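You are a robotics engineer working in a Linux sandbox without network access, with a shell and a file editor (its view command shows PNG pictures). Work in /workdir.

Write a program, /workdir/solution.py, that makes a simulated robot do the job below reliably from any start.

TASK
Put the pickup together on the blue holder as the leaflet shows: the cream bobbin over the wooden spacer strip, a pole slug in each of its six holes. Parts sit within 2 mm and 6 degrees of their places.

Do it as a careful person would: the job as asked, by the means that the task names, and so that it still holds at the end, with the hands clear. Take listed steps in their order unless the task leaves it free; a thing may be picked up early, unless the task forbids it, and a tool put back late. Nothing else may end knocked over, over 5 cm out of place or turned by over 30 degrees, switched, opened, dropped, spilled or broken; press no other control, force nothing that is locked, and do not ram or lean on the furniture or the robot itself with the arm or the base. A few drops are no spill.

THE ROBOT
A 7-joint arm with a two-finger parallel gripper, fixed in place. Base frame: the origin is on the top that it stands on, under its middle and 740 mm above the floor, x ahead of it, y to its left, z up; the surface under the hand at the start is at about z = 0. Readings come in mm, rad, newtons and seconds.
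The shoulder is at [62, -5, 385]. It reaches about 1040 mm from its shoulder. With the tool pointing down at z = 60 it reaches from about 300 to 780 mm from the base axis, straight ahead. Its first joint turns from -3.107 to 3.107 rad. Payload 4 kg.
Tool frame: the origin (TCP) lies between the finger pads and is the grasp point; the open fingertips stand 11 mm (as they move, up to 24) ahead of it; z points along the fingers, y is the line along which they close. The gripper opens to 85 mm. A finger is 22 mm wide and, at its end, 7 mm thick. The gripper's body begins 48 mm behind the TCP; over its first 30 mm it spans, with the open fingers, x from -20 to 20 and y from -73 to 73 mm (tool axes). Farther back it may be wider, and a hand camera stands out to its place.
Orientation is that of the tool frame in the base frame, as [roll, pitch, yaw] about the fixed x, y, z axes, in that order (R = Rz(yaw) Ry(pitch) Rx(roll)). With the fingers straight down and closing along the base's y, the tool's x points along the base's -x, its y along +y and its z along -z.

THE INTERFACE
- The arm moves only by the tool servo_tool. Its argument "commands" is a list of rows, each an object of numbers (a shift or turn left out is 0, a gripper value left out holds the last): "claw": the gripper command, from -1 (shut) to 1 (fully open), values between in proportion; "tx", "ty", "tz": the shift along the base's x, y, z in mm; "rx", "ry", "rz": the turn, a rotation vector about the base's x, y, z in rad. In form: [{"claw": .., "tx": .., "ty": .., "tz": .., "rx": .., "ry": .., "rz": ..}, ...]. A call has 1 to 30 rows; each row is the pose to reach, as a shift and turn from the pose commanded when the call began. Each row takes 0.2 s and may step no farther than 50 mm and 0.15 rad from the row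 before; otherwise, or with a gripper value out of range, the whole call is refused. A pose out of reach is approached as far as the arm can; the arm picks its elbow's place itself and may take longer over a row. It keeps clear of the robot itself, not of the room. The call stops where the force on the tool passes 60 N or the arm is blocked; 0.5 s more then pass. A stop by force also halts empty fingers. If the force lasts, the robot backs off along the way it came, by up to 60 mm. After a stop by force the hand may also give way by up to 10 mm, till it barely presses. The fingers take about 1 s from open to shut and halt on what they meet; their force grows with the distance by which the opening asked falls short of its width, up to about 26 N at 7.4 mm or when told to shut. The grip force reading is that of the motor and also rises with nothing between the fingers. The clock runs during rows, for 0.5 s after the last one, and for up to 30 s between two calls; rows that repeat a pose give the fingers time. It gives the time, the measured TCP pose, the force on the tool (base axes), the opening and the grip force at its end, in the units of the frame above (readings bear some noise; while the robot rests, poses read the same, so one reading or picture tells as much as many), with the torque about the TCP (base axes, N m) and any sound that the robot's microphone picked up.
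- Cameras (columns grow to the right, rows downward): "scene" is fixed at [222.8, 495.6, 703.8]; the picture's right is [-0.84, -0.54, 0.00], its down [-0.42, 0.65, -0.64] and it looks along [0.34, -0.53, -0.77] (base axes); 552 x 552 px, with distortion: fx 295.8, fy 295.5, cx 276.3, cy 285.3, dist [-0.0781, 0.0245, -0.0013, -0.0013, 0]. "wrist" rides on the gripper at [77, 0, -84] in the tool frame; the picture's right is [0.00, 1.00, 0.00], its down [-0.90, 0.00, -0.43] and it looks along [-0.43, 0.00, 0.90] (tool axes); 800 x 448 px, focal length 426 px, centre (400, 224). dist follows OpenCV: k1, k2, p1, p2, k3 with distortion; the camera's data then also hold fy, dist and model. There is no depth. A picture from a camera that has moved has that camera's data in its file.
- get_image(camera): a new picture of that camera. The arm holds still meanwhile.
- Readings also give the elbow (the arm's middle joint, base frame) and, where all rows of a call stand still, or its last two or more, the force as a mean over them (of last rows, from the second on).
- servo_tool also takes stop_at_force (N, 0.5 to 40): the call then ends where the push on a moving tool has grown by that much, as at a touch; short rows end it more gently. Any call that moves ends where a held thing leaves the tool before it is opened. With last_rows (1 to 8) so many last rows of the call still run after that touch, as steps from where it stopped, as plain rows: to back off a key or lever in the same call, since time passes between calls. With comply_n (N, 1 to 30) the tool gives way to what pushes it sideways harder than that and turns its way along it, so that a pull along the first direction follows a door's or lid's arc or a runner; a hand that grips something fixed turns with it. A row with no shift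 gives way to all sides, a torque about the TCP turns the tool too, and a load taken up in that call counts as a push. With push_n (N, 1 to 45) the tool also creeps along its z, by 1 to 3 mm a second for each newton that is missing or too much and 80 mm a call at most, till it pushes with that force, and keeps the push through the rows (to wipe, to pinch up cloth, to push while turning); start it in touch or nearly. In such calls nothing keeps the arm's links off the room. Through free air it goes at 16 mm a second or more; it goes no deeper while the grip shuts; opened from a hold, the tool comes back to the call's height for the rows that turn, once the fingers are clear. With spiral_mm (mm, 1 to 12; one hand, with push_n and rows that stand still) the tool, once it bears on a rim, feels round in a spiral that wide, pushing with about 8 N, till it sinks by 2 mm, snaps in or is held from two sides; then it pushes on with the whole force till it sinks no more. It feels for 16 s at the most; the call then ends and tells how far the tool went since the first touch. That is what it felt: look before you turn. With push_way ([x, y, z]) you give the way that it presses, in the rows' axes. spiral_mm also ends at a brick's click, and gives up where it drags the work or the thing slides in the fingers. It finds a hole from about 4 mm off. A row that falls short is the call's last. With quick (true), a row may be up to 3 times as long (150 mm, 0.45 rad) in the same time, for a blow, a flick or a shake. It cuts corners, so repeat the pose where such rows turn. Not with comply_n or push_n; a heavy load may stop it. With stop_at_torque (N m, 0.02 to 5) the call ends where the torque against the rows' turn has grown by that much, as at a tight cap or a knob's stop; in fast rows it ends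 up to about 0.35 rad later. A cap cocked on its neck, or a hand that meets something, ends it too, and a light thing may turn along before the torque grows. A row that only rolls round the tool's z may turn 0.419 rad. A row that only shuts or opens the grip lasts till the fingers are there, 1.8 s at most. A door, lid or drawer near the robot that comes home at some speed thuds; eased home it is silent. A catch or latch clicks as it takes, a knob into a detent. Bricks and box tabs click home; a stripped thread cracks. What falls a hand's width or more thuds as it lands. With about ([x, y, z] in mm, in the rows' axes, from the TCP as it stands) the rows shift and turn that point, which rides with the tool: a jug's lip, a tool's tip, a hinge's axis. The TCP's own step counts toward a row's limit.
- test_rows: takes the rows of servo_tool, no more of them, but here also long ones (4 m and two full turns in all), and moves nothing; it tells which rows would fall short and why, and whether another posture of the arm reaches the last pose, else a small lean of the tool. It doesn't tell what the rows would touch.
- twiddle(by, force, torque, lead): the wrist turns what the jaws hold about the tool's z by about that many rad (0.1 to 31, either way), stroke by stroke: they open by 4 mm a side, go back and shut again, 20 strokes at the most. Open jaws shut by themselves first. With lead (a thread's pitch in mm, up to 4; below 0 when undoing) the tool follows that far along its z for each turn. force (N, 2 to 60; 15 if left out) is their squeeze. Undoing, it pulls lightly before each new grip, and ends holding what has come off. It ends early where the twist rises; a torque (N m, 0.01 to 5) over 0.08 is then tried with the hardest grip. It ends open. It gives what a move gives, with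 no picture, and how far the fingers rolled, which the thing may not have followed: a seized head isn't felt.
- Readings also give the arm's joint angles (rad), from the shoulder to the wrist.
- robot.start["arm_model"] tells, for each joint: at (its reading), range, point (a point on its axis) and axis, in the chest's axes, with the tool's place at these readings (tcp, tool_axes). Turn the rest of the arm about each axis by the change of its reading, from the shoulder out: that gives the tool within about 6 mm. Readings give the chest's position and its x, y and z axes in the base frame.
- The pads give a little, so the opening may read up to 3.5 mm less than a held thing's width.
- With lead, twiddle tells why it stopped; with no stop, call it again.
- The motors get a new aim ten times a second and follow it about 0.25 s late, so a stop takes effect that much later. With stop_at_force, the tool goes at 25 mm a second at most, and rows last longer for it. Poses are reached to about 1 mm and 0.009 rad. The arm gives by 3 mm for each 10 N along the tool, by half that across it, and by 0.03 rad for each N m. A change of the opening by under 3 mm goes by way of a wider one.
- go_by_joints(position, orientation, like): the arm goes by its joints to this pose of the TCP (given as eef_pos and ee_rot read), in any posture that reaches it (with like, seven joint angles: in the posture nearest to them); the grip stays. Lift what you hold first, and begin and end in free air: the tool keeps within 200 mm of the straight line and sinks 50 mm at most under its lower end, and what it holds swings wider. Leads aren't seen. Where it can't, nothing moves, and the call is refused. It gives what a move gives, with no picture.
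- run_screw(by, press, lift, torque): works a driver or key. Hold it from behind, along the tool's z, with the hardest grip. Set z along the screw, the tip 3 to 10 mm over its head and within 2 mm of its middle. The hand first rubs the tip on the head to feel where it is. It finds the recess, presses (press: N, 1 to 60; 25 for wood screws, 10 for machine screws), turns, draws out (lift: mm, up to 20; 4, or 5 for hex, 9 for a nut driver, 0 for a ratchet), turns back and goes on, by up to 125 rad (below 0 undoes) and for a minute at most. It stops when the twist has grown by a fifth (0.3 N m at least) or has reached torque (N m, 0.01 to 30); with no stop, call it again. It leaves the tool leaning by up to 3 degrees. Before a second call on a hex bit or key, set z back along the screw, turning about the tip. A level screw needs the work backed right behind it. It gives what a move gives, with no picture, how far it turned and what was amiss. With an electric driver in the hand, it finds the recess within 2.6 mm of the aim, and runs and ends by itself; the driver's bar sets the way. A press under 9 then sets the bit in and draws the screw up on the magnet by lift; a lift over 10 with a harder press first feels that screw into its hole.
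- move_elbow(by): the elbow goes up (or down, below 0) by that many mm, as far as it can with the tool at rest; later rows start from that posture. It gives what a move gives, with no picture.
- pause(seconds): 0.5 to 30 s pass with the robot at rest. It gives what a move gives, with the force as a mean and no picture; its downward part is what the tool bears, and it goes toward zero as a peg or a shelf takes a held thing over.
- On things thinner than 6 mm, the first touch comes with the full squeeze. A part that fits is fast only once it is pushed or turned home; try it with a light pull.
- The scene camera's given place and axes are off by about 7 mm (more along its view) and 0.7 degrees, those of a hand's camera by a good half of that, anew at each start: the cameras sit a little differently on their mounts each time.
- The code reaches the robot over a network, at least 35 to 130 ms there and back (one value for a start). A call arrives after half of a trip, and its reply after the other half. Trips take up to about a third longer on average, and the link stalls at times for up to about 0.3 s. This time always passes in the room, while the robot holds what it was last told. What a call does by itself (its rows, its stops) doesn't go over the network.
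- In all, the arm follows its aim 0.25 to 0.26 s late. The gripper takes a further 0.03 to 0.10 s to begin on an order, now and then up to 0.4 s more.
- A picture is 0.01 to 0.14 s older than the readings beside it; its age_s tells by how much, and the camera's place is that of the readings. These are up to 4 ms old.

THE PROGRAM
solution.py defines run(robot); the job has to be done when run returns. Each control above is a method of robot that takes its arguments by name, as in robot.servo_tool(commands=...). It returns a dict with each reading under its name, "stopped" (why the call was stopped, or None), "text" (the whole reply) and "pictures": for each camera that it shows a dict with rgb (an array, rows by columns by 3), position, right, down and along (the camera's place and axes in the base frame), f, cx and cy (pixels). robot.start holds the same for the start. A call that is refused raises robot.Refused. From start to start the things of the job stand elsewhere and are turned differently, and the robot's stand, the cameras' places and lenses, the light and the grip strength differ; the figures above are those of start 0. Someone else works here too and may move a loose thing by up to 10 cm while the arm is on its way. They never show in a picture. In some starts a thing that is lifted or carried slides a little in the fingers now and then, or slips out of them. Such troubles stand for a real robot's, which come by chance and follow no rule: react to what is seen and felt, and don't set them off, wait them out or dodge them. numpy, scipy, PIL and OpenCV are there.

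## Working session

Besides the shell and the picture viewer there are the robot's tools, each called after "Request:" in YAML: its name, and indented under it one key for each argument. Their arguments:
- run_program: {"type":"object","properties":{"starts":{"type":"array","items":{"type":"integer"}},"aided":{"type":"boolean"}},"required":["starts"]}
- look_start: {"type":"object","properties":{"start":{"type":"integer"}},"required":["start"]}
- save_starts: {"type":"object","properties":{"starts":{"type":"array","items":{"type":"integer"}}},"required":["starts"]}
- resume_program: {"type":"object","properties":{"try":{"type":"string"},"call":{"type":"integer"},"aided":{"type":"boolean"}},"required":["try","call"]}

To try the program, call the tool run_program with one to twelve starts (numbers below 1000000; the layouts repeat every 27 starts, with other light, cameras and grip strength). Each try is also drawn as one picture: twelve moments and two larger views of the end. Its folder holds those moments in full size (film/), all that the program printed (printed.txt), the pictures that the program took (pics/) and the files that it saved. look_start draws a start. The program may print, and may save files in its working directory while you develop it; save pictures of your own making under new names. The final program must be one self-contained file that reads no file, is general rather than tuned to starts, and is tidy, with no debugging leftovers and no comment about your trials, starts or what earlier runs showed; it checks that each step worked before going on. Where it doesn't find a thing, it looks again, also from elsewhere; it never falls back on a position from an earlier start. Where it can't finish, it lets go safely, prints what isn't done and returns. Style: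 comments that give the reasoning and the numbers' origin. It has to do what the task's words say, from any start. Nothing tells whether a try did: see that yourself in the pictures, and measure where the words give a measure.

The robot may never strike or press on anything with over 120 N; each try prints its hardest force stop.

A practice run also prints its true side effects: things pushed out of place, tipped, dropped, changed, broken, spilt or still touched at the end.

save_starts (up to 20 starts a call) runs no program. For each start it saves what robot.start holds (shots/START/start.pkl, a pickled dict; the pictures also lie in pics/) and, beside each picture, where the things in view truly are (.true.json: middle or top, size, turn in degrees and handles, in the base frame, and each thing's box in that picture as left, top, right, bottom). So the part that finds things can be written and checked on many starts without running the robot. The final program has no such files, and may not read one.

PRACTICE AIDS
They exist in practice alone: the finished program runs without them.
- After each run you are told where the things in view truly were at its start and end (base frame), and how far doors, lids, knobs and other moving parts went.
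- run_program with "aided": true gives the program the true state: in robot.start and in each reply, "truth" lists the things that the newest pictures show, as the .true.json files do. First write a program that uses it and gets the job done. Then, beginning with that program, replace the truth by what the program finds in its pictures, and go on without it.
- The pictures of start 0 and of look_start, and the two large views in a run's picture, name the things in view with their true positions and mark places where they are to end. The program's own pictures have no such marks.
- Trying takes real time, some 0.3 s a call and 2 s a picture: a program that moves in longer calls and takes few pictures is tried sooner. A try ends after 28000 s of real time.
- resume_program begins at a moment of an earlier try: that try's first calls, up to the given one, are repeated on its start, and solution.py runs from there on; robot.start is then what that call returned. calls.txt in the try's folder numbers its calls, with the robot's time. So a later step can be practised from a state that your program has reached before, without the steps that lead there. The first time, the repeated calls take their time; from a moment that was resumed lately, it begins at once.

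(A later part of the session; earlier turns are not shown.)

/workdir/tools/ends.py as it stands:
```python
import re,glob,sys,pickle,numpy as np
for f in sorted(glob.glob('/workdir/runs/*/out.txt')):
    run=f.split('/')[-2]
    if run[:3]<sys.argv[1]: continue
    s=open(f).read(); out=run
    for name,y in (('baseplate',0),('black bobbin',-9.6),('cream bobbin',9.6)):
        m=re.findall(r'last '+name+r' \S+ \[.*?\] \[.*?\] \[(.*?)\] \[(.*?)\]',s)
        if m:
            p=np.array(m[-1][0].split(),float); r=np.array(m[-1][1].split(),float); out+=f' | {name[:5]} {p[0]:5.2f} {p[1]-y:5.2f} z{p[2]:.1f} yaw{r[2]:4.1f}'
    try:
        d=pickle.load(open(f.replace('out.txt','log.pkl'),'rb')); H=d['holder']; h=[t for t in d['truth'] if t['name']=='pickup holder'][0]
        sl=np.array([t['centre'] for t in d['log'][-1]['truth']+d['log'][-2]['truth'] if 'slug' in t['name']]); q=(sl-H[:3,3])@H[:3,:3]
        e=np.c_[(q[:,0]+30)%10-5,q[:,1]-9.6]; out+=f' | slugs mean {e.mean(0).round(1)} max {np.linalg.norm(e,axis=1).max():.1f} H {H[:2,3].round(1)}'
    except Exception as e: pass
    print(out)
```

```bash
cd /workdir && cat src/e_hand.py src/f_parts.py src/g_bench.py
```

```text
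# ---------------------------------------------------------------------------------------------
# The arm and its hand.
# ---------------------------------------------------------------------------------------------

# The hand camera's nominal place in the tool frame, as the pictures' data give it.
CAMERA = pose([76.85, 0, -85.3], rot_y(np.radians(-25.5)) @ rot_z(np.pi / 2))
# From arm_model: shoulder, lengths of upper arm and forearm, wrist joint to TCP.
SHOULDER = np.array([60.0, 0.0, 385.0])
UPPER_ARM, FOREARM, WRIST = 421.0, 314.0, 309.5
POINT_DOWN = np.diag([-1.0, 1.0, -1.0])
OPEN = 85.0


class Setback(Exception):
    """A step didn't work out."""


def tip_ahead(width):
    """How far the fingertips stand ahead of the TCP at an opening (felt on a flat top)."""
    return np.interp(width, [0, 8, 21, 32, 42, 53, 64, 75, 85],
                     [24.2, 24.4, 24.2, 23.6, 22.5, 20.7, 18.1, 14.8, 11.0])


def gripper_shape(width):
    """Pads, fingers and links in the tool frame, outlined from the hand camera's pictures."""
    shape, tip, inner = Shape(), tip_ahead(width), width / 2
    for s in (1, -1):
        shape.box((-11.3, 11.3), (s * (inner - 0.4), s * (inner + 7.5)), (tip - 38, tip + 0.4))
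        shape.box((-11, 11), (s * (inner + 7), s * (inner + 14)), (tip - 20, tip - 6), 0, 0)
        shape.box((-13, 13), (s * (inner + 2), s * (inner + 20)), (tip - 48, tip - 18), 0, 0)
        shape.box((-20, 20), (s * (inner + 1), s * 75), (tip - 75, tip - 40), 0, 0)
    return shape


def shut_fingers():
    """The outer edges of the fingertips' light faces, weighted to count more than all else."""
    shape = Shape(0.5)
    for y in (5.7, -5.7):
        shape.line((11.5, y, 4), (11.5, y, 18), (1, 0, 0), (1, 0, 0), 30, 0)
    return shape


SHUT_FINGERS = shut_fingers()


def tool_turn(yaw, tilt=(0.0, 0.0)):
    """The tool turned by yaw about the vertical, then tilted by a level rotation vector."""
    return rot([*tilt, 0]) @ rot_z(yaw) @ POINT_DOWN


def yaw_and_tilt(T):
    tilt = swing(-UP, T[:3, 2])
    return heading(tilt.T @ T[:3, :3] @ POINT_DOWN), rotvec(tilt)[:2]


def wrist_of(T):
    return T[:3, 3] - WRIST * T[:3, 2] - SHOULDER


def bearing(T):
    """The direction from the shoulder to the wrist, seen from above."""
    wrist = wrist_of(T)
    return np.arctan2(wrist[1], wrist[0])


def spin_of(T):
    """About the last joint's angle: 0 with the camera away from the robot, +-pi toward it."""
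    return wrap(yaw_and_tilt(T)[0] - bearing(T) + np.pi)


def reachable(T, spare=12.0):
    """Whether the arm gets there with so many mm of its length to spare."""
    wrist = wrist_of(T)
    far = np.linalg.norm(wrist)
    if not 250 + spare < far < UPPER_ARM + FOREARM - spare:
        return False
    bend = np.arccos((far ** 2 + FOREARM ** 2 - UPPER_ARM ** 2) / (2 * far * FOREARM))
    forearm = rot(unit(np.cross(UP, wrist)) * bend) @ wrist / far
    return forearm @ T[:3, 2] > np.cos(1.95)   # the sixth joint ends at 2.04 rad


def way(A, B, pace=40.0, laps=0):
    """Poses from A to B, one for each row, eased in and out; laps are full turns on top."""
    (yaw, tilt), (_, tilt_b) = yaw_and_tilt(A), yaw_and_tilt(B)
    turn = wrap(spin_of(B) - spin_of(A)) + wrap(bearing(B) - bearing(A)) + 2 * np.pi * laps
    shift = B[:3, 3] - A[:3, 3]
    count = int(np.ceil(max(np.linalg.norm(shift) / pace, abs(turn) / 0.115, 1e-6)))
    while True:
        share = np.arange(count + 1) / count
        share -= 0.2 * np.sin(2 * np.pi * share) / (2 * np.pi)
        poses = [pose(A[:3, 3] + s * shift, tool_turn(yaw + s * turn, tilt + s * (tilt_b - tilt)))
                 for s in share]
        # A row may turn by 0.15 rad.
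        most = max(np.linalg.norm(offset(*pair)[3:]) for pair in zip(poses, poses[1:]))
        if most < 0.14:
            return poses[1:]
        count = int(count * most / 0.14) + 1


def shifted(T, shift):
    return pose(T[:3, 3] + shift, T[:3, :3])


class Hand:
    """Moves the tool to poses of the base frame and keeps the newest readings."""

    def __init__(self, robot):
        self.robot = robot
        self.mount_error = np.eye(4)
        self.read(robot.start)

    def read(self, reply):
        self.pose = pose(reply["eef_pos"], Rotation.from_euler("xyz", reply["ee_rot"]).as_matrix())
        self.joints = np.array(reply["joint angles"], float)
        self.width = reply["width"]
        self.stopped = reply["stopped"]
        self.reply = reply

    def look(self):
        view = View(self.robot.get_image(camera="wrist")["pictures"]["wrist"], self)
        self.pose = view.tool
        return view

    def spin_at(self, T):
        """About the last joint's angle at T, if it turns the short way from here."""
        return self.joints[6] + wrap(spin_of(T) - spin_of(self.pose))

    def rows(self, poses):
        steps = [np.r_[T[:3, 3] - self.pose[:3, 3], rotvec(T[:3, :3] @ self.pose[:3, :3].T)]
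                 for T in poses]
        return [dict(zip(("tx", "ty", "tz", "rx", "ry", "rz"), map(float, step)))
                for step in steps]

    def servo(self, rows, **options):
        try:
            self.read(self.robot.servo_tool(commands=rows, **options))
        except self.robot.Refused as refusal:
            raise Setback(str(refusal)) from refusal

    def follow(self, poses, tend_elbow=True):
        """Through free air along the poses. Tells whether the tool got to the last one."""
        while poses:
            # Rows are turns from the call's start, so that one call has to stay under half a turn.
            poses = way(self.pose, poses[0], 48) + poses[1:]
            count = int(np.ceil(len(poses) / np.ceil(len(poses) / 21)))
            ahead, poses = poses[:count], poses[count:]
            self.servo(self.rows(ahead))
            miss = offset(self.pose, ahead[-1])
            if self.stopped or np.linalg.norm(miss[:3]) > 5 or np.linalg.norm(miss[3:]) > 0.03:
                return False
            if tend_elbow:
                self.lift_elbow()
        return True

    def go(self, T, pace=40.0):
        return self.follow(way(self.pose, T, pace), False)

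    def feel(self, shift, step=1.0, force=2.5):
        """Moves by a shift in short rows till the tool touches something; tells whether it did.

        A plain call draws a fresh offset of about 0.5 mm; a complying one keeps the last.
        """
        count = max(1, int(round(np.linalg.norm(shift) / step)))
        for part in np.array_split(np.arange(count), -(-count // 30)):
            poses = [shifted(self.pose, np.multiply(shift, (k + 1) / count))
                     for k in range(len(part))]
            self.servo(self.rows(poses), stop_at_force=force, comply_n=15)
            if self.stopped:
                return True
        return False

    def rub(self, shift, force=4.0):
        """Draws the tool along by a level shift while it presses down."""
        count = int(np.linalg.norm(shift) / 1.5) + 1
        shares = np.r_[0, 0, np.arange(1, count + 1) / count, 1, 1, 1]
        self.servo(self.rows([shifted(self.pose, share * shift) for share in shares]), push_n=force)

    def grip(self, width):
        claw = float(np.clip(width / (OPEN / 2) - 1, -1, 1))
        self.servo([{"claw": claw}])

    def lift_elbow(self):
        """Left to itself, the elbow drifts sideways and down, to where the leaflets stand."""
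        wrist = wrist_of(self.pose)
        far = np.linalg.norm(wrist)
        along = (UPPER_ARM ** 2 - FOREARM ** 2 + far ** 2) / (2 * far)
        most = np.sqrt(max(UPPER_ARM ** 2 - along ** 2, 0)) * np.hypot(*wrist[:2]) / far
        now = self.reply["elbow"][2] - SHOULDER[2] - along * wrist[2] / far
        if now < 0.6 * most - 15:
            print(f"  elbow {now:.0f} of {most:.0f}", self.joints.round(1))  # DEV
            with suppress(self.robot.Refused):
                self.read(self.robot.move_elbow(by=float(0.9 * most - now)))

    def untwist(self):
        """Takes the arm by its joints to a posture like the one it began in; the tool stays."""
        like = np.array(self.robot.start["joint angles"], float)
        like[0] += bearing(self.pose) - np.arctan2(*self.robot.start["eef_pos"][1::-1])
        like[6] = spin_of(self.pose)
        with suppress(self.robot.Refused):
            self.read(self.robot.go_by_joints(
                position=self.pose[:3, 3].tolist(), like=like.tolist(),
                orientation=Rotation.from_matrix(self.pose[:3, :3]).as_euler("xyz").tolist()))


# ---------------------------------------------------------------------------------------------
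# The parts. All sizes were measured with the hand camera, by fitting these models to close
# pictures from several sides. Each part's origin is the middle of its underside, x its long way.
# ---------------------------------------------------------------------------------------------

BOARD_TOP = 8.7
HOLDER_TOP = 16.0
PIN_X, PIN_Y = 31.0, 9.6                  # the baseplate's four brass pins
PLATE_TOP = 10.0
HOLE_XS = 10.0 * (np.arange(6) - 2.5)     # a bobbin's poles
SLUG_RADIUS, SLUG_LENGTH = 2.4, 14.0


def holder_shape():
    # Its edges are bevelled, so that they show 0.3 mm inside the 112 x 60 mm block.
    shape = Shape(3.0).box((-55.7, 55.7), (-29.7, 29.7), (0, HOLDER_TOP), foot=0.5)
    for s in (1, -1):
        shape.peg(s * 41, 0, 1.9, (HOLDER_TOP, HOLDER_TOP + 5))
    return shape


def board_shape():
    """What is fixed round the holder, in its frame: board, brown rack and four wooden rests."""
    shape = Shape(6.0).box((-210, 210), (-90, 90), (-BOARD_TOP, 0), 0.3, 0)
    shape.box((85, 195), (-73, 3), (0, 4))
    for x in (-163, -117):
        for y in (64, 22):
            shape.box((x - 3, x + 3), (y - 11, y + 11), (0, 8), 0.3, 0)
    return shape


def baseplate_shape():
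    """The dark keeper bar lies on its -y side."""
    shape = Shape().box((-35.1, 35.1), (-18.9, 18.9), (PLATE_TOP - 1.5, PLATE_TOP))
    shape.box((-34.9, 34.9), (-12.7, -6.6), (PLATE_TOP, PLATE_TOP + 3.9))
    for s in (1, -1):
        shape.box((s * 35, s * 47.4), (-6.9, 6.9), (0, 1.9))
        shape.box((s * 33.5, s * 35), (-6.9, 6.9), (0, PLATE_TOP - 1.5), 0, 0)
        shape.ring(s * 41, 0, 1.9, 2.6)
        shape.box((s * 29, s * 32.5), (-4.9, 4.9), (PLATE_TOP, PLATE_TOP + 3), 0.6, 0.2)
        shape.peg(s * PIN_X, PIN_Y, 1.3, (PLATE_TOP, 21))
        shape.peg(s * PIN_X, -PIN_Y, 1.3, (PLATE_TOP + 3.9, 21))
    return shape


def spacer_shape():
    shape = Shape().box((-35, 35), (-3.1, 3.1), (0, 4))
    for s in (1, -1):
        shape.ring(s * PIN_X, 0, 4, 1.87).ring(s * PIN_X, 0, 0, 1.87, -1)
    return shape


def magnet_shape():
    return Shape().box((-27.95, 27.95), (-6, 6), (0, 3.9))


def bobbin_shape(screws):
    shape = Shape().stadium(26.65, 9.25, (11, 12)).stadium(26.65, 9.25, (0, 1), 0.5, 0.5)
    shape.stadium(26.65, 8.6, (1, 11), 0, 0, wall=1)
    for z, face in ((12, 1), (0, -1)):
        for x in (PIN_X, -PIN_X):
            shape.ring(x, 0, z, 1.75, face, 0.4 if screws else 1)
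        for x in HOLE_XS:
            if not screws:
                shape.ring(x, 0, z, 2.6, face)
            elif face > 0:
                shape.ring(x, 0, 13.4, 2.6).peg(x, 0, 2.4, (12, 13.3), wall=0)
    return shape


def slug_shape():
    shape = Shape(1.2).peg(0, 0, SLUG_RADIUS, (0.3, SLUG_LENGTH - 0.4))
    shape.ring(0, 0, SLUG_LENGTH - 0.3, 2.3, 1, height=SLUG_LENGTH)
    return shape.ring(0, 0, 0.3, 2.3, -1, height=SLUG_LENGTH)


class Kind:
    """What there is to know about a sort of part.

    tints: ranges of the colours it shows, as they differ from the wood's (see tints()).
    turns: the turns after which it is the same part. entry: how high over its seat it first can
    catch on something. drop: from how high it may be let go, being guided the rest of the way.
    least: the likeness (see likeness()) that close pictures give it, and not its look-alikes.
    """

    def __init__(self, name, shape, size, tints, turns, entry, drop, least):
        self.name, self.shape, self.size, self.tints = name, shape, np.array(size), tints
        self.turns = [pose(self.middle - R @ self.middle, R) for R in turns]
        self.entry, self.drop, self.least = entry, drop, least

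    @property
    def middle(self):
        return self.size[2] / 2 * UP


GREY = ((-0.3, -0.05), (-0.5, -0.09), (-1.2, 1))
PALE = ((-0.3, -0.01), (-0.5, -0.15), (-0.6, 1))        # a small grey spot, blurred with wood
DARK = ((-0.3, -0.03), (-0.5, -0.2), (-3, -0.5))
SHEEN = ((-0.3, -0.04), (-0.5, -0.12), (-3, -0.85))   # a dark face that mirrors the wood a little
SLATE = ((-0.3, -0.07), (-0.5, -0.2), (-0.5, -0.1))   # or the lamp
CREAM = ((-0.3, -0.06), (-0.5, -0.07), (0, 1))          # bright light bleaches it to white
RED_WOOD = ((0.3, 0.52), (-0.08, 0.15), (-1.1, -0.2))
GREEN = ((-0.75, -0.45), (-0.1, 0.1), (-3, 1))
COPPER = ((0.3, 1.2), (0.1, 1), (-2, 0.2))
END_FOR_END = [np.eye(3), rot_z(np.pi)]
ANY_WAY = END_FOR_END + [rot_x(np.pi), rot_y(np.pi)]

HOLDER, BOARD = holder_shape(), board_shape()
BASEPLATE = Kind("baseplate", baseplate_shape(), (76, 38, 10), [GREY], [np.eye(3)], 6, 3, 0.26)
SPACER = Kind("spacer strip", spacer_shape(), (70, 6.2, 4), [RED_WOOD], ANY_WAY, 12, 6, 0.33)
MAGNET = Kind("magnet", magnet_shape(), (56, 12, 3.9), [DARK, SHEEN, SLATE], ANY_WAY,
              4, 4.4, 0.42)
BLACK = Kind("black bobbin", bobbin_shape(True), (70, 18.5, 12), [DARK, COPPER], END_FOR_END,
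             8, 4, 0.28)
WHITE = Kind("cream bobbin", bobbin_shape(False), (70, 18.5, 12), [CREAM, COPPER], ANY_WAY,
             12, 6.5, 0.33)
SLUG = Kind("pole slug", slug_shape(), (4.8, 4.8, SLUG_LENGTH), [GREY, PALE],
            [np.eye(3), rot_x(np.pi)], 12, 8.5, 0.21)
HOLDER_KIND = Kind("holder", HOLDER, (112, 60, HOLDER_TOP), [], END_FOR_END, 0, 0, 0)


# ---------------------------------------------------------------------------------------------
# The workplace, and moves that keep clear of it.
# ---------------------------------------------------------------------------------------------

# Spheres round the hand and the wrist, outlined from the scene camera: tool's x, y, z, radius.
BODY = np.array([(0, 50, -50, 26), (0, -50, -50, 26), (81, 0, -97, 28), (0, 0, -110, 45),
                 (-50, 0, -105, 28), (56, 30, -150, 25), (56, -30, -150, 25), (0, 0, -180, 48),
                 (0, 0, -260, 50), (0, 0, -320, 55)], float)
STAND = Shape().box((-125, 125), (-115, 230), (0, 105))   # the plate that the arm stands on
# The leaflet leans back by 150 mm over its height. Before its foot is seen, it may be anywhere
# off the board's left end.
EASEL = Shape().prism([(-3, 0), (165, 0), (165, 270), (140, 270)], -450, 2)
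ANY_EASEL = Shape().box((-720, -225), (-125, 125), (-10, 262))
BACK = Shape().box((-900, 900), (520, 1500), (-10, 1500))   # two more easels, and the wall
CRUISE = 62.0   # over the tallest things about: the guitar (45 mm), the finished pickup (53 mm)
HIGH = 310.0    # over the easels, which are 265 mm tall


class Views:
    """The tool's turns and the places in the picture from which a view is chosen."""

    turns = np.repeat([0, 0.3, -0.3, 0.7, -0.7, 1.2, -1.2, 1.8, -1.8, 2.5, -2.5, np.pi], 33)
    tilts = np.tile([(0, 0)] + [(size * np.cos(k * np.pi / 4), size * np.sin(k * np.pi / 4))
                                for size in (0.12, 0.25, 0.38, 0.52) for k in range(8)], (12, 1))
    axes = np.array([tool_turn(turn, tilt) for turn, tilt in zip(turns, tilts)])
    # Pixels from the middle; the upper part of the picture is the one the fingers leave free.
    pixels = np.array([(u, v) for u in range(-210, 211, 70) for v in (-100, -40, 20)])


class Bench:
    """What is known of the workplace, and the ways to move and look about in it."""

    def __init__(self, robot):
        self.hand = Hand(robot)
        self.holder = None
        self.tall = [(STAND, np.eye(4))]

    def fingertips(self, T, width=None):
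        width = self.hand.width if width is None else width
        return apply(T, [(x, s * (width / 2 + 7), tip_ahead(width)) for x in (-11, 11)
                         for s in (1, -1)])

    def lowest(self, T):
        return min(self.fingertips(T)[:, 2].min(), (apply(T, BODY[:, :3])[:, 2] - BODY[:, 3]).min())

    def room(self, T, width=None):
        """The gap between the hand at T and the tall things."""
        points = np.vstack([apply(T, BODY[:, :3]), self.fingertips(T, width)])
        radii = np.r_[BODY[:, 3], np.full(4, 6)]
        return min((shape.distance(apply(inv(place), points)) - radii).min()
                   for shape, place in self.tall)

    def route(self, T, floor, laps):
        """The rows of the shortest way to T that crosses over the floor height, or None."""
        here = self.hand.pose
        least = min(12, self.room(here) - 1, self.room(T) - 1)
        detours = [[]]
        if self.holder is not None:
            over = apply(self.holder, [40, 40, 130])
            detours += [[pose(over, end[:3, :3]) for end in (here, T)]]
        for height in (floor, floor + 60, HIGH):
            for detour in detours:
                stops = [shifted(stop, max(0, height - self.lowest(stop)) * UP)
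                         for stop in (here, *detour, T)]
                stops, poses = [here, *stops, T], []
                for k, (A, B) in enumerate(zip(stops, stops[1:])):
                    turning = k == len(stops) // 2 - 1
                    if np.abs(A - B).max() > 0.01 or turning and laps:
                        poses += way(A, B, laps=laps * turning)
                if all(self.room(P) >= least and reachable(P, 1) for P in poses):
                    return poses
        return None

    def travel(self, T, floor=CRUISE):
        """Goes to T through free air, turning the way round that the last joint allows."""
        hand, limit = self.hand, np.pi + 0.2   # the elbow makes up for a little
        for attempt in range(4):
            spin = hand.spin_at(T)
            poses = self.route(T, floor, -int(np.sign(spin)) * (abs(spin) > limit))
            if poses is None:
                raise Setback("there is no free way")
            if not poses or hand.follow(poses):
                return
            if hand.stopped:
                raise Setback(hand.stopped)
            if abs(hand.joints[6]) > 3 and limit > 3:
                limit = 3
            elif attempt < 2:
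                self.untwist()
        raise Setback("the arm can't get there")

    def untwist(self):
        """The wrist swings wide as it flips back, so that this is done high over the holder."""
        place = self.hand.pose[:3, 3] if self.holder is None else self.holder[:3, 3]
        T = pose([*place[:2], HIGH + 50], tool_turn(yaw_and_tilt(self.hand.pose)[0]))
        poses = self.route(T, CRUISE, 0)
        if poses is not None and (not poses or self.hand.follow(poses)):
            self.hand.untwist()

    def look_at(self, point, far, sight, yaw=None, pixel=None, floor=CRUISE):
        """Takes a picture of a point, as nearly as may be along the wanted line of sight.

        yaw and pixel: the tool's yaw and the point's place in the picture, where they matter.
        """
        hand = self.hand
        firm = yaw is not None
        axes = rot_z(yaw if firm else yaw_and_tilt(hand.pose)[0]) @ Views.axes
        rays = unit(np.c_[Views.pixels, np.full(len(Views.pixels), 426)])
        sights = np.einsum("aij,bj->abi", axes, rays @ CAMERA[:3, :3].T)
        aside = np.linalg.norm(Views.pixels - (pixel or (0, -40)), axis=1)
        cost = (3 * np.arccos(np.clip(sights @ unit(sight), -1, 1))
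                + (np.abs(Views.turns) * (0.6 if firm else 0.25)
                   + 1.2 * np.linalg.norm(Views.tilts, axis=1))[:, None]
                + aside / (60 if pixel else 700))
        farther = np.array([0, 25, 60, 110])
        cost = cost[..., None] + farther / 90
        tried = 0
        for index in np.argsort(cost, axis=None)[:4000]:
            a, b, c = np.unravel_index(index, cost.shape)
            T = pose(point - sights[a, b] * (far + farther[c]) - axes[a] @ CAMERA[:3, 3], axes[a])
            if (abs(spin_of(T)) < 2.7 and self.lowest(T) > floor - 8 and reachable(T)
                    and self.room(T) > 15):
                try:
                    self.travel(T, min(floor, self.lowest(T)))
                    return hand.look()
                except Setback:
                    tried += 1
                    if tried == 3:
                        break
        return None

    def yaw_for(self, point, spin):
        """The tool's yaw over a point, for an angle of the last joint."""
        return spin + np.arctan2(point[1], point[0] - SHOULDER[0]) - np.pi


def slanted(direction, angle):
    """A line of sight that leans from straight down toward a compass direction."""
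    return np.array([np.sin(angle) * np.cos(direction), np.sin(angle) * np.sin(direction),
                     -np.cos(angle)])
```

```bash
cd /workdir && cat src/h_holder.py; python3 tools/ends.py 031; cat tools/dev_run.py tools/spy.py
```

```text
# ---------------------------------------------------------------------------------------------
# Finding the holder, and calibrating the hand camera on it.
# ---------------------------------------------------------------------------------------------

def blobs(mask, least):
    """The pixels (column, row) of each connected patch of a mask that has at least so many."""
    labels, _ = ndimage.label(mask)
    for label, box in enumerate(ndimage.find_objects(labels), 1):
        rows, columns = np.nonzero(labels[box] == label)
        if len(rows) >= least:
            yield np.c_[columns + box[1].start, rows + box[0].start]


def on_level(eye, rays, z):
    """Where rays from an eye meet the height z."""
    return eye + rays * ((z - eye[2]) / np.minimum(rays[..., 2:], -0.05))


def bluish(rgb, glare=False):
    """Blue paint; unlike the teal guitar, it has less green than blue. Glare bleaches it to grey,
    while wood keeps under 0.8 of blue to its red."""
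    red, green, blue = np.moveaxis(cv2.blur(rgb.astype(np.float32), (3, 3)) + 5, 2, 0)
    if glare:
        return (blue > 0.92 * red) & (blue > 0.96 * green)
    return (blue > 1.12 * red) & (blue > 1.04 * green)


def frame_of(points):
    """Middle, length, width and direction of the least rectangle round points, from above."""
    middle, (a, b), angle = cv2.minAreaRect(points[:, :2].astype(np.float32))
    return np.array(middle), max(a, b), min(a, b), np.radians(angle + 90 * (b > a))


def blue_places(picture):
    """Where the scene camera shows blue on the bench, the likeliest for the holder first."""
    axes = np.array([picture["right"], picture["down"], picture["along"]], float)
    places = []
    for pixels in (*blobs(bluish(picture["rgb"]), 60), *blobs(bluish(picture["rgb"], True), 60)):
        local = np.c_[(pixels - [picture["cx"], picture["cy"]]) / picture["f"],
                      np.ones(len(pixels))]
        points = on_level(np.array(picture["position"], float), unit(local @ axes), 20)
        middle, length, width, _ = frame_of(points)
        new = all(np.linalg.norm(middle - place[:2]) > 60 for _, place in places)
        ahead = middle[0] > 200 and np.linalg.norm(middle) < 750
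        if new and ahead and 60 < length < 150 and 35 < width < 95:
            places.append((abs(length - 112) + abs(width - 60), np.r_[middle, 20]))
    return [place for _, place in sorted(places, key=lambda p: p[0])]


def holder_in(view):
    """The holder's pose if a picture shows it, with the brown rack on its +x side."""
    eye, best = view.camera[:3, 3], (0.3, None)
    for pixels in (*blobs(bluish(view.rgb), 600), *blobs(bluish(view.rgb, True), 600)):
        middle, length, width, angle = frame_of(on_level(eye, view.rays(pixels), 20))
        if not (95 < length < 140 and 50 < width < 90):
            continue
        for turn in (angle, angle + np.pi):
            T = fit(HOLDER, pose([*middle, BOARD_TOP], rot_z(turn)), [view], (10, 8, 6, 4, 3, 2),
                    spread=[20, 20, 3, 0.005, 0.005, 0.2])
            rack, _ = view.project(apply(T, [(x, y, 4) for x in (95, 120, 160, 185)
                                             for y in (-65, -35, -5)]))
            board, _ = view.project(apply(T, [(-x, -y, 0) for x in (75, 95, 140, 185)
                                              for y in (-40, 0, 45)]))
            if min(view.inside(rack).sum(), view.inside(board).sum()) < 4:
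                continue
            rack, board = (np.median(sample(view.image, p[view.inside(p)]), 0)
                           for p in (rack, board))
            # The rack is brown: much darker than the board, and unlike the fingers not grey.
            if rack[1] < 0.75 * board[1] and rack[0] > 1.1 * rack[2]:
                best = max(best, (match(HOLDER, T, [view]), T), key=lambda b: b[0])
    return best[1]


def find_holder(bench, scene):
    """Looks from high up at whatever is blue, and round the place where the hand began.

    The walls aren't known yet, so that the hand goes nowhere else. Turning the camera over a
    place shows all within 400 mm of it.
    """
    hand = bench.hand
    places = blue_places(scene)[:2] + [hand.pose[:3, 3] * [1, 1, 0]]
    for spins in ((1.5, 0.3), (-0.9, -2.1, 2.4)):
        for place in places:
            for spin in spins:
                yaw = bench.yaw_for(place, spin * np.sign(hand.robot.start["joint angles"][6]))
                view = bench.look_at(place, 440, slanted(yaw, 0.15), yaw, (0, -40), HIGH)
                T = holder_in(view) if view else None
                if T is not None:
                    return pose([*T[:2, 3], BOARD_TOP], rot_z(heading(T)))
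    raise Setback("the blue holder was not found")


def calibrate_on_holder(bench, views, reaches):
    # The holder stands level, and its height is known from the touch.
    bench.holder = calibrate(bench.hand, HOLDER, bench.holder, views, reaches,
                             [20, 20, 0.02, 1e-4, 1e-4, 0.1])


def measure_holder(bench):
    """Pictures from all round, near and far, tell the mount's error; a touch tells the height."""
    hand, side = bench.hand, np.sign(bench.hand.joints[6])
    top, views = apply(bench.holder, [0, 0, HOLDER_TOP]), []
    for spin, far, slant, pixel in ((2.3, 300, 0.1, (-210, -100)), (1.4, 185, 0.0, (140, -40)),
                                    (0.5, 200, 0.6, (-140, -40)), (-0.5, 300, 0.1, (210, -100)),
                                    (-1.4, 185, 0.0, (-140, -40)), (-2.3, 190, 0.55, (70, -40))):
        yaw = bench.yaw_for(top, side * spin)
        views += filter(None, [bench.look_at(top, far, slanted(yaw, slant), yaw, pixel)])
    calibrate_on_holder(bench, views, (24, 20, 16, 12, 8, 6, 4, 3, 2, 2))
    hand.grip(0)
    yaw = min((heading(bench.holder) + k * np.pi / 2 for k in range(4)),
              key=lambda y: abs(wrap(y - bench.yaw_for(top, -side * 1.7))))
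    bench.travel(pose(apply(bench.holder, [0, 0, HOLDER_TOP + tip_ahead(0) + 8]), tool_turn(yaw)))
    if not hand.feel(-16 * UP):
        raise Setback("the holder's top was not felt")
    views.append(hand.look())
    bench.holder[2, 3] = hand.pose[2, 3] - tip_ahead(0) - HOLDER_TOP
    hand.go(shifted(hand.pose, 40 * UP))
    views.append(hand.look())
    hand.grip(OPEN)
    calibrate_on_holder(bench, views, (6, 4, 3, 2, 2, 1.5, 1.5))
    return views


def survey(bench, wide=False, aside=0):
    """Pictures of the board and a hand's width round it, each place from several sides.

    aside (0, 1 or 2) gives other standpoints, and with them other glare and other shadows.
    """
    side, views = np.sign(bench.hand.joints[6]), []
    lanes = ((145, 1.7, 1), (35, 0, -1), (-75, -1.7, 1))
    xs = (-205, -110, -15, 80, 175, 270)
    if wide:
        lanes = ((240, 1.7, 1), (135, 0.6, -1), (30, -0.6, 1), (-75, -1.7, -1))
        xs = (-250, -160, -65, 30, 125, 220, 320)
    for y, spin, sense in lanes:
        for x in xs[::sense]:
            point = apply(bench.holder, [x + 30 * aside, y, 0])
            yaw = bench.yaw_for(point, side * (spin + (0, 0.6, -0.6)[aside]))
            views.append(bench.look_at(point, 245 - 20 * aside, slanted(yaw, 0.15), yaw, (0, -40)))
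    return [view for view in views if view]


def look_round(bench, place, radius):
    """Pictures of a place and of what is within a radius of it and a little more."""
    start = yaw_and_tilt(bench.hand.pose)[0]
    views = [bench.look_at(place + rot_z(start + k * np.pi / 3) @ [radius, 0, 0], 240,
                           slanted(start, 0.15)) for k in range(6)]
    return [view for view in views if view]
031_start17 | basep -0.79 -0.74 z16.8 yaw 0.0 | black -1.32 -0.47 z29.9 yaw-0.8 | cream -1.08 -1.05 z30.0 yaw 0.1 | slugs mean [-0.9 -0.7] max 1.6 H [612.  -52.7]
031_start18 | basep -0.50 -0.62 z16.6 yaw-0.2 | black -0.40 -0.55 z29.7 yaw 0.5 | cream -0.95 -1.12 z30.1 yaw-0.5 | slugs mean [-0.4 -0.8] max 1.9 H [611.6 -53.1]
031_start20 | basep -0.78  0.15 z16.1 yaw-0.4 | black -1.50 -0.42 z29.9 yaw-0.7 | cream -1.14  0.40 z30.0 yaw-0.7 | slugs mean [-1.4  0.5] max 1.5 H [469.6 395.1]
031_start23 | basep -0.89 -0.60 z17.0 yaw-0.0 | black -0.95 -1.03 z30.0 yaw-0.1 | cream -1.39 -1.18 z30.3 yaw-0.0 | slugs mean [-1.7 -1.3] max 2.6 H [611.5 -52.6]
031_start24 | basep -0.21 -0.69 z17.3 yaw-0.0 | black -0.77 -0.41 z30.9 yaw-0.0 | cream -0.28 -0.15 z29.8 yaw-0.1 | slugs mean [-0.2  0. ] max 0.7 H [519.8 395.3]
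031_start25 | basep -0.16  0.37 z16.8 yaw-0.2 | black  0.64  0.69 z30.3 yaw 0.2 | cream -0.06  0.26 z30.5 yaw-0.2 | slugs mean [0.6 0.7] max 1.4 H [470.1 395.5]
031_start26 | basep -0.61  0.65 z16.0 yaw 0.1 | black -1.22 -0.31 z29.9 yaw 0.1 | cream -1.22  0.60 z30.2 yaw 0.1 | slugs mean [-0.5  0.6] max 1.0 H [612.3 -52.9]
031_start38 | basep -0.98 -0.20 z15.6 yaw 0.3 | black -1.17 -0.02 z29.1 yaw 0.3 | cream -1.28 -0.15 z29.5 yaw-0.1 | slugs mean [-1.3 -0.4] max 1.9 H [470.2 395. ]
032_start108 | basep  0.39 -0.20 z16.3 yaw 0.1 | black  0.48  0.33 z29.5 yaw 0.1 | cream  0.01 -0.88 z29.9 yaw 0.0 | slugs mean [0.2 0.1] max 0.7 H [611.8 -52.8]
032_start109 | basep  0.60 -0.02 z17.0 yaw 0.3 | black  0.60 -0.96 z30.1 yaw 0.2 | cream  0.18 -0.52 z30.6 yaw-0.0 | slugs mean [0.7 0.4] max 1.0 H [469.9 395. ]
032_start110 | basep -0.73 -0.57 z16.1 yaw-0.0 | black -1.13 -0.97 z29.3 yaw 0.1 | cream -1.07 -1.02 z29.8 yaw-0.2 | slugs mean [-1.  -0.6] max 2.2 H [470.3 395.2]
032_start111 | basep  0.16 -0.36 z16.3 yaw-0.4 | black -0.32 -0.78 z29.8 yaw-0.4 | cream  0.06 -0.37 z29.9 yaw-0.1 | slugs mean [ 0.2 -0.5] max 0.9 H [520.2 394.7]
032_start112 | basep -0.02  0.12 z16.5 yaw-0.2 | black  0.59  0.32 z29.8 yaw 0.1 | cream -0.18 -0.72 z29.9 yaw-0.2 | slugs mean [ 0.1 -0.2] max 0.8 H [470.2  88.6]
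032_start113 | basep -1.17 -0.04 z15.9 yaw 0.1 | black -1.66  0.61 z30.6 yaw-0.1 | cream -1.57  0.17 z29.9 yaw 0.1 | slugs mean [-1.2 -0.8] max 2.0 H [469.9 394.6]
032_start114 | basep -0.83 -0.76 z16.5 yaw-0.1 | black -1.18 -0.87 z30.0 yaw-0.2 | cream -1.36 -1.21 z30.3 yaw-0.0 | slugs mean [-1.3 -0.9] max 2.7 H [469.9 394.9]
032_start115 | basep -0.43 -0.49 z16.3 yaw-0.1 | black -0.47 -1.10 z29.6 yaw 0.0 | cream -0.83 -0.98 z30.0 yaw 0.3 | slugs mean [-0.7 -0.3] max 1.0 H [470.  395.3]
032_start116 | basep -0.02 -0.79 z16.5 yaw-0.0 | black  0.27 -0.55 z29.8 yaw-0.1 | cream -0.54 -1.28 z29.8 yaw-0.0 | slugs mean [-1.  -1.2] max 2.1 H [469.8 394.9]


_run=run
def run(robot):
    robot=Spy(robot); t=time.time(); jobs=[]
    out=open('out.txt','w')
    import builtins
    def pr(*a,**k):
        builtins.print(*a,file=out,flush=True)
        if a and not str(a[0]).startswith((' ','=','[')): builtins.print(*a)
    globals()['print']=pr
    init=Job.__init__
    def keep(s,r): init(s,r); jobs.append(s)
    Job.__init__=keep
    try:
        _run(robot); print('t',round(time.time()-t),'cpu',round(time.process_time()),'calls',robot.calls)
    except Exception: print(traceback.format_exc()[-600:])
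    finally: dump(jobs[0].bench,robot)

import pickle, time, traceback
np.set_printoptions(precision=2,suppress=True,linewidth=200)
class Spy:
    def __init__(s,robot): s.r=robot; s.truth={}; s.last={}; s.start=robot.start; s.Refused=robot.Refused; s.note(robot.start); s.calls=0
    def note(s,g):
        for t in g.get('truth',[]) or []:
            s.truth[(t['name'],tuple(t['centre']))]=t; s.last[t['name']]=t
        if 'truth' in g: s.now=g['truth']
        return g
    def __getattr__(s,k):
        f=getattr(s.r,k)
        def call(**a):
            s.calls+=1
            g=s.note(f(**a))
            if g.get('stopped') and 'stop_at_force' not in a: print('  STOP',s.calls,k,g['stopped'][:90],np.round(g['eef_pos']))
            if 'elbow' in g and g['elbow'][2]<330: print('  LOW ELBOW',s.calls,k,np.round(g['elbow']))
            return g
        return call
ALL=[]
_look=Hand.look
def _logged(self):
    v=_look(self); ALL.append(dict(jpg=cv2.imencode(".jpg",v.rgb,[cv2.IMWRITE_JPEG_QUALITY,98,cv2.IMWRITE_JPEG_SAMPLING_FACTOR,cv2.IMWRITE_JPEG_SAMPLING_FACTOR_444])[1],given=v.given,f=v.f,centre=v.centre,width=v.width,tag=self.robot.calls,truth=[t for t in getattr(self.robot,'now',[]) if any(k in t['name'] for k in ('slug','bobbin','magnet','spacer','baseplate'))])); return v
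Hand.look=_logged
def dump(bench,spy,name='log.pkl',**more):
    pickle.dump(dict(log=ALL,truth=list(spy.truth.values()),holder=bench.holder,mount=bench.hand.mount_error,**more),open(name,'wb'))
def f6(o): return f'{o[:3].round(2)} {np.degrees(o[3:]).round(1)}'
NAMES={'baseplate':('pickup baseplate',11),'spacer strip':('spacer strip',2),'magnet':('bar magnet',2),'black bobbin':('black bobbin',6.5),'cream bobbin':('cream bobbin',6),'pole slug':('pole slug',7)}
def dev_true(job,part,frame=np.eye(4)):
    name,z=NAMES[part.kind.name]; c=apply(part.pose,[0,0,z])
    L=[t for t in getattr(job.hand.robot,'now',[]) if t['name']==name]
    if not L: return 'T:none'
    t=min(L,key=lambda t:np.linalg.norm(t['centre']-c))
    return f"T:{((t['centre']-c)@frame[:3,:3]).round(1)} tilt {t['tilt']}"
```

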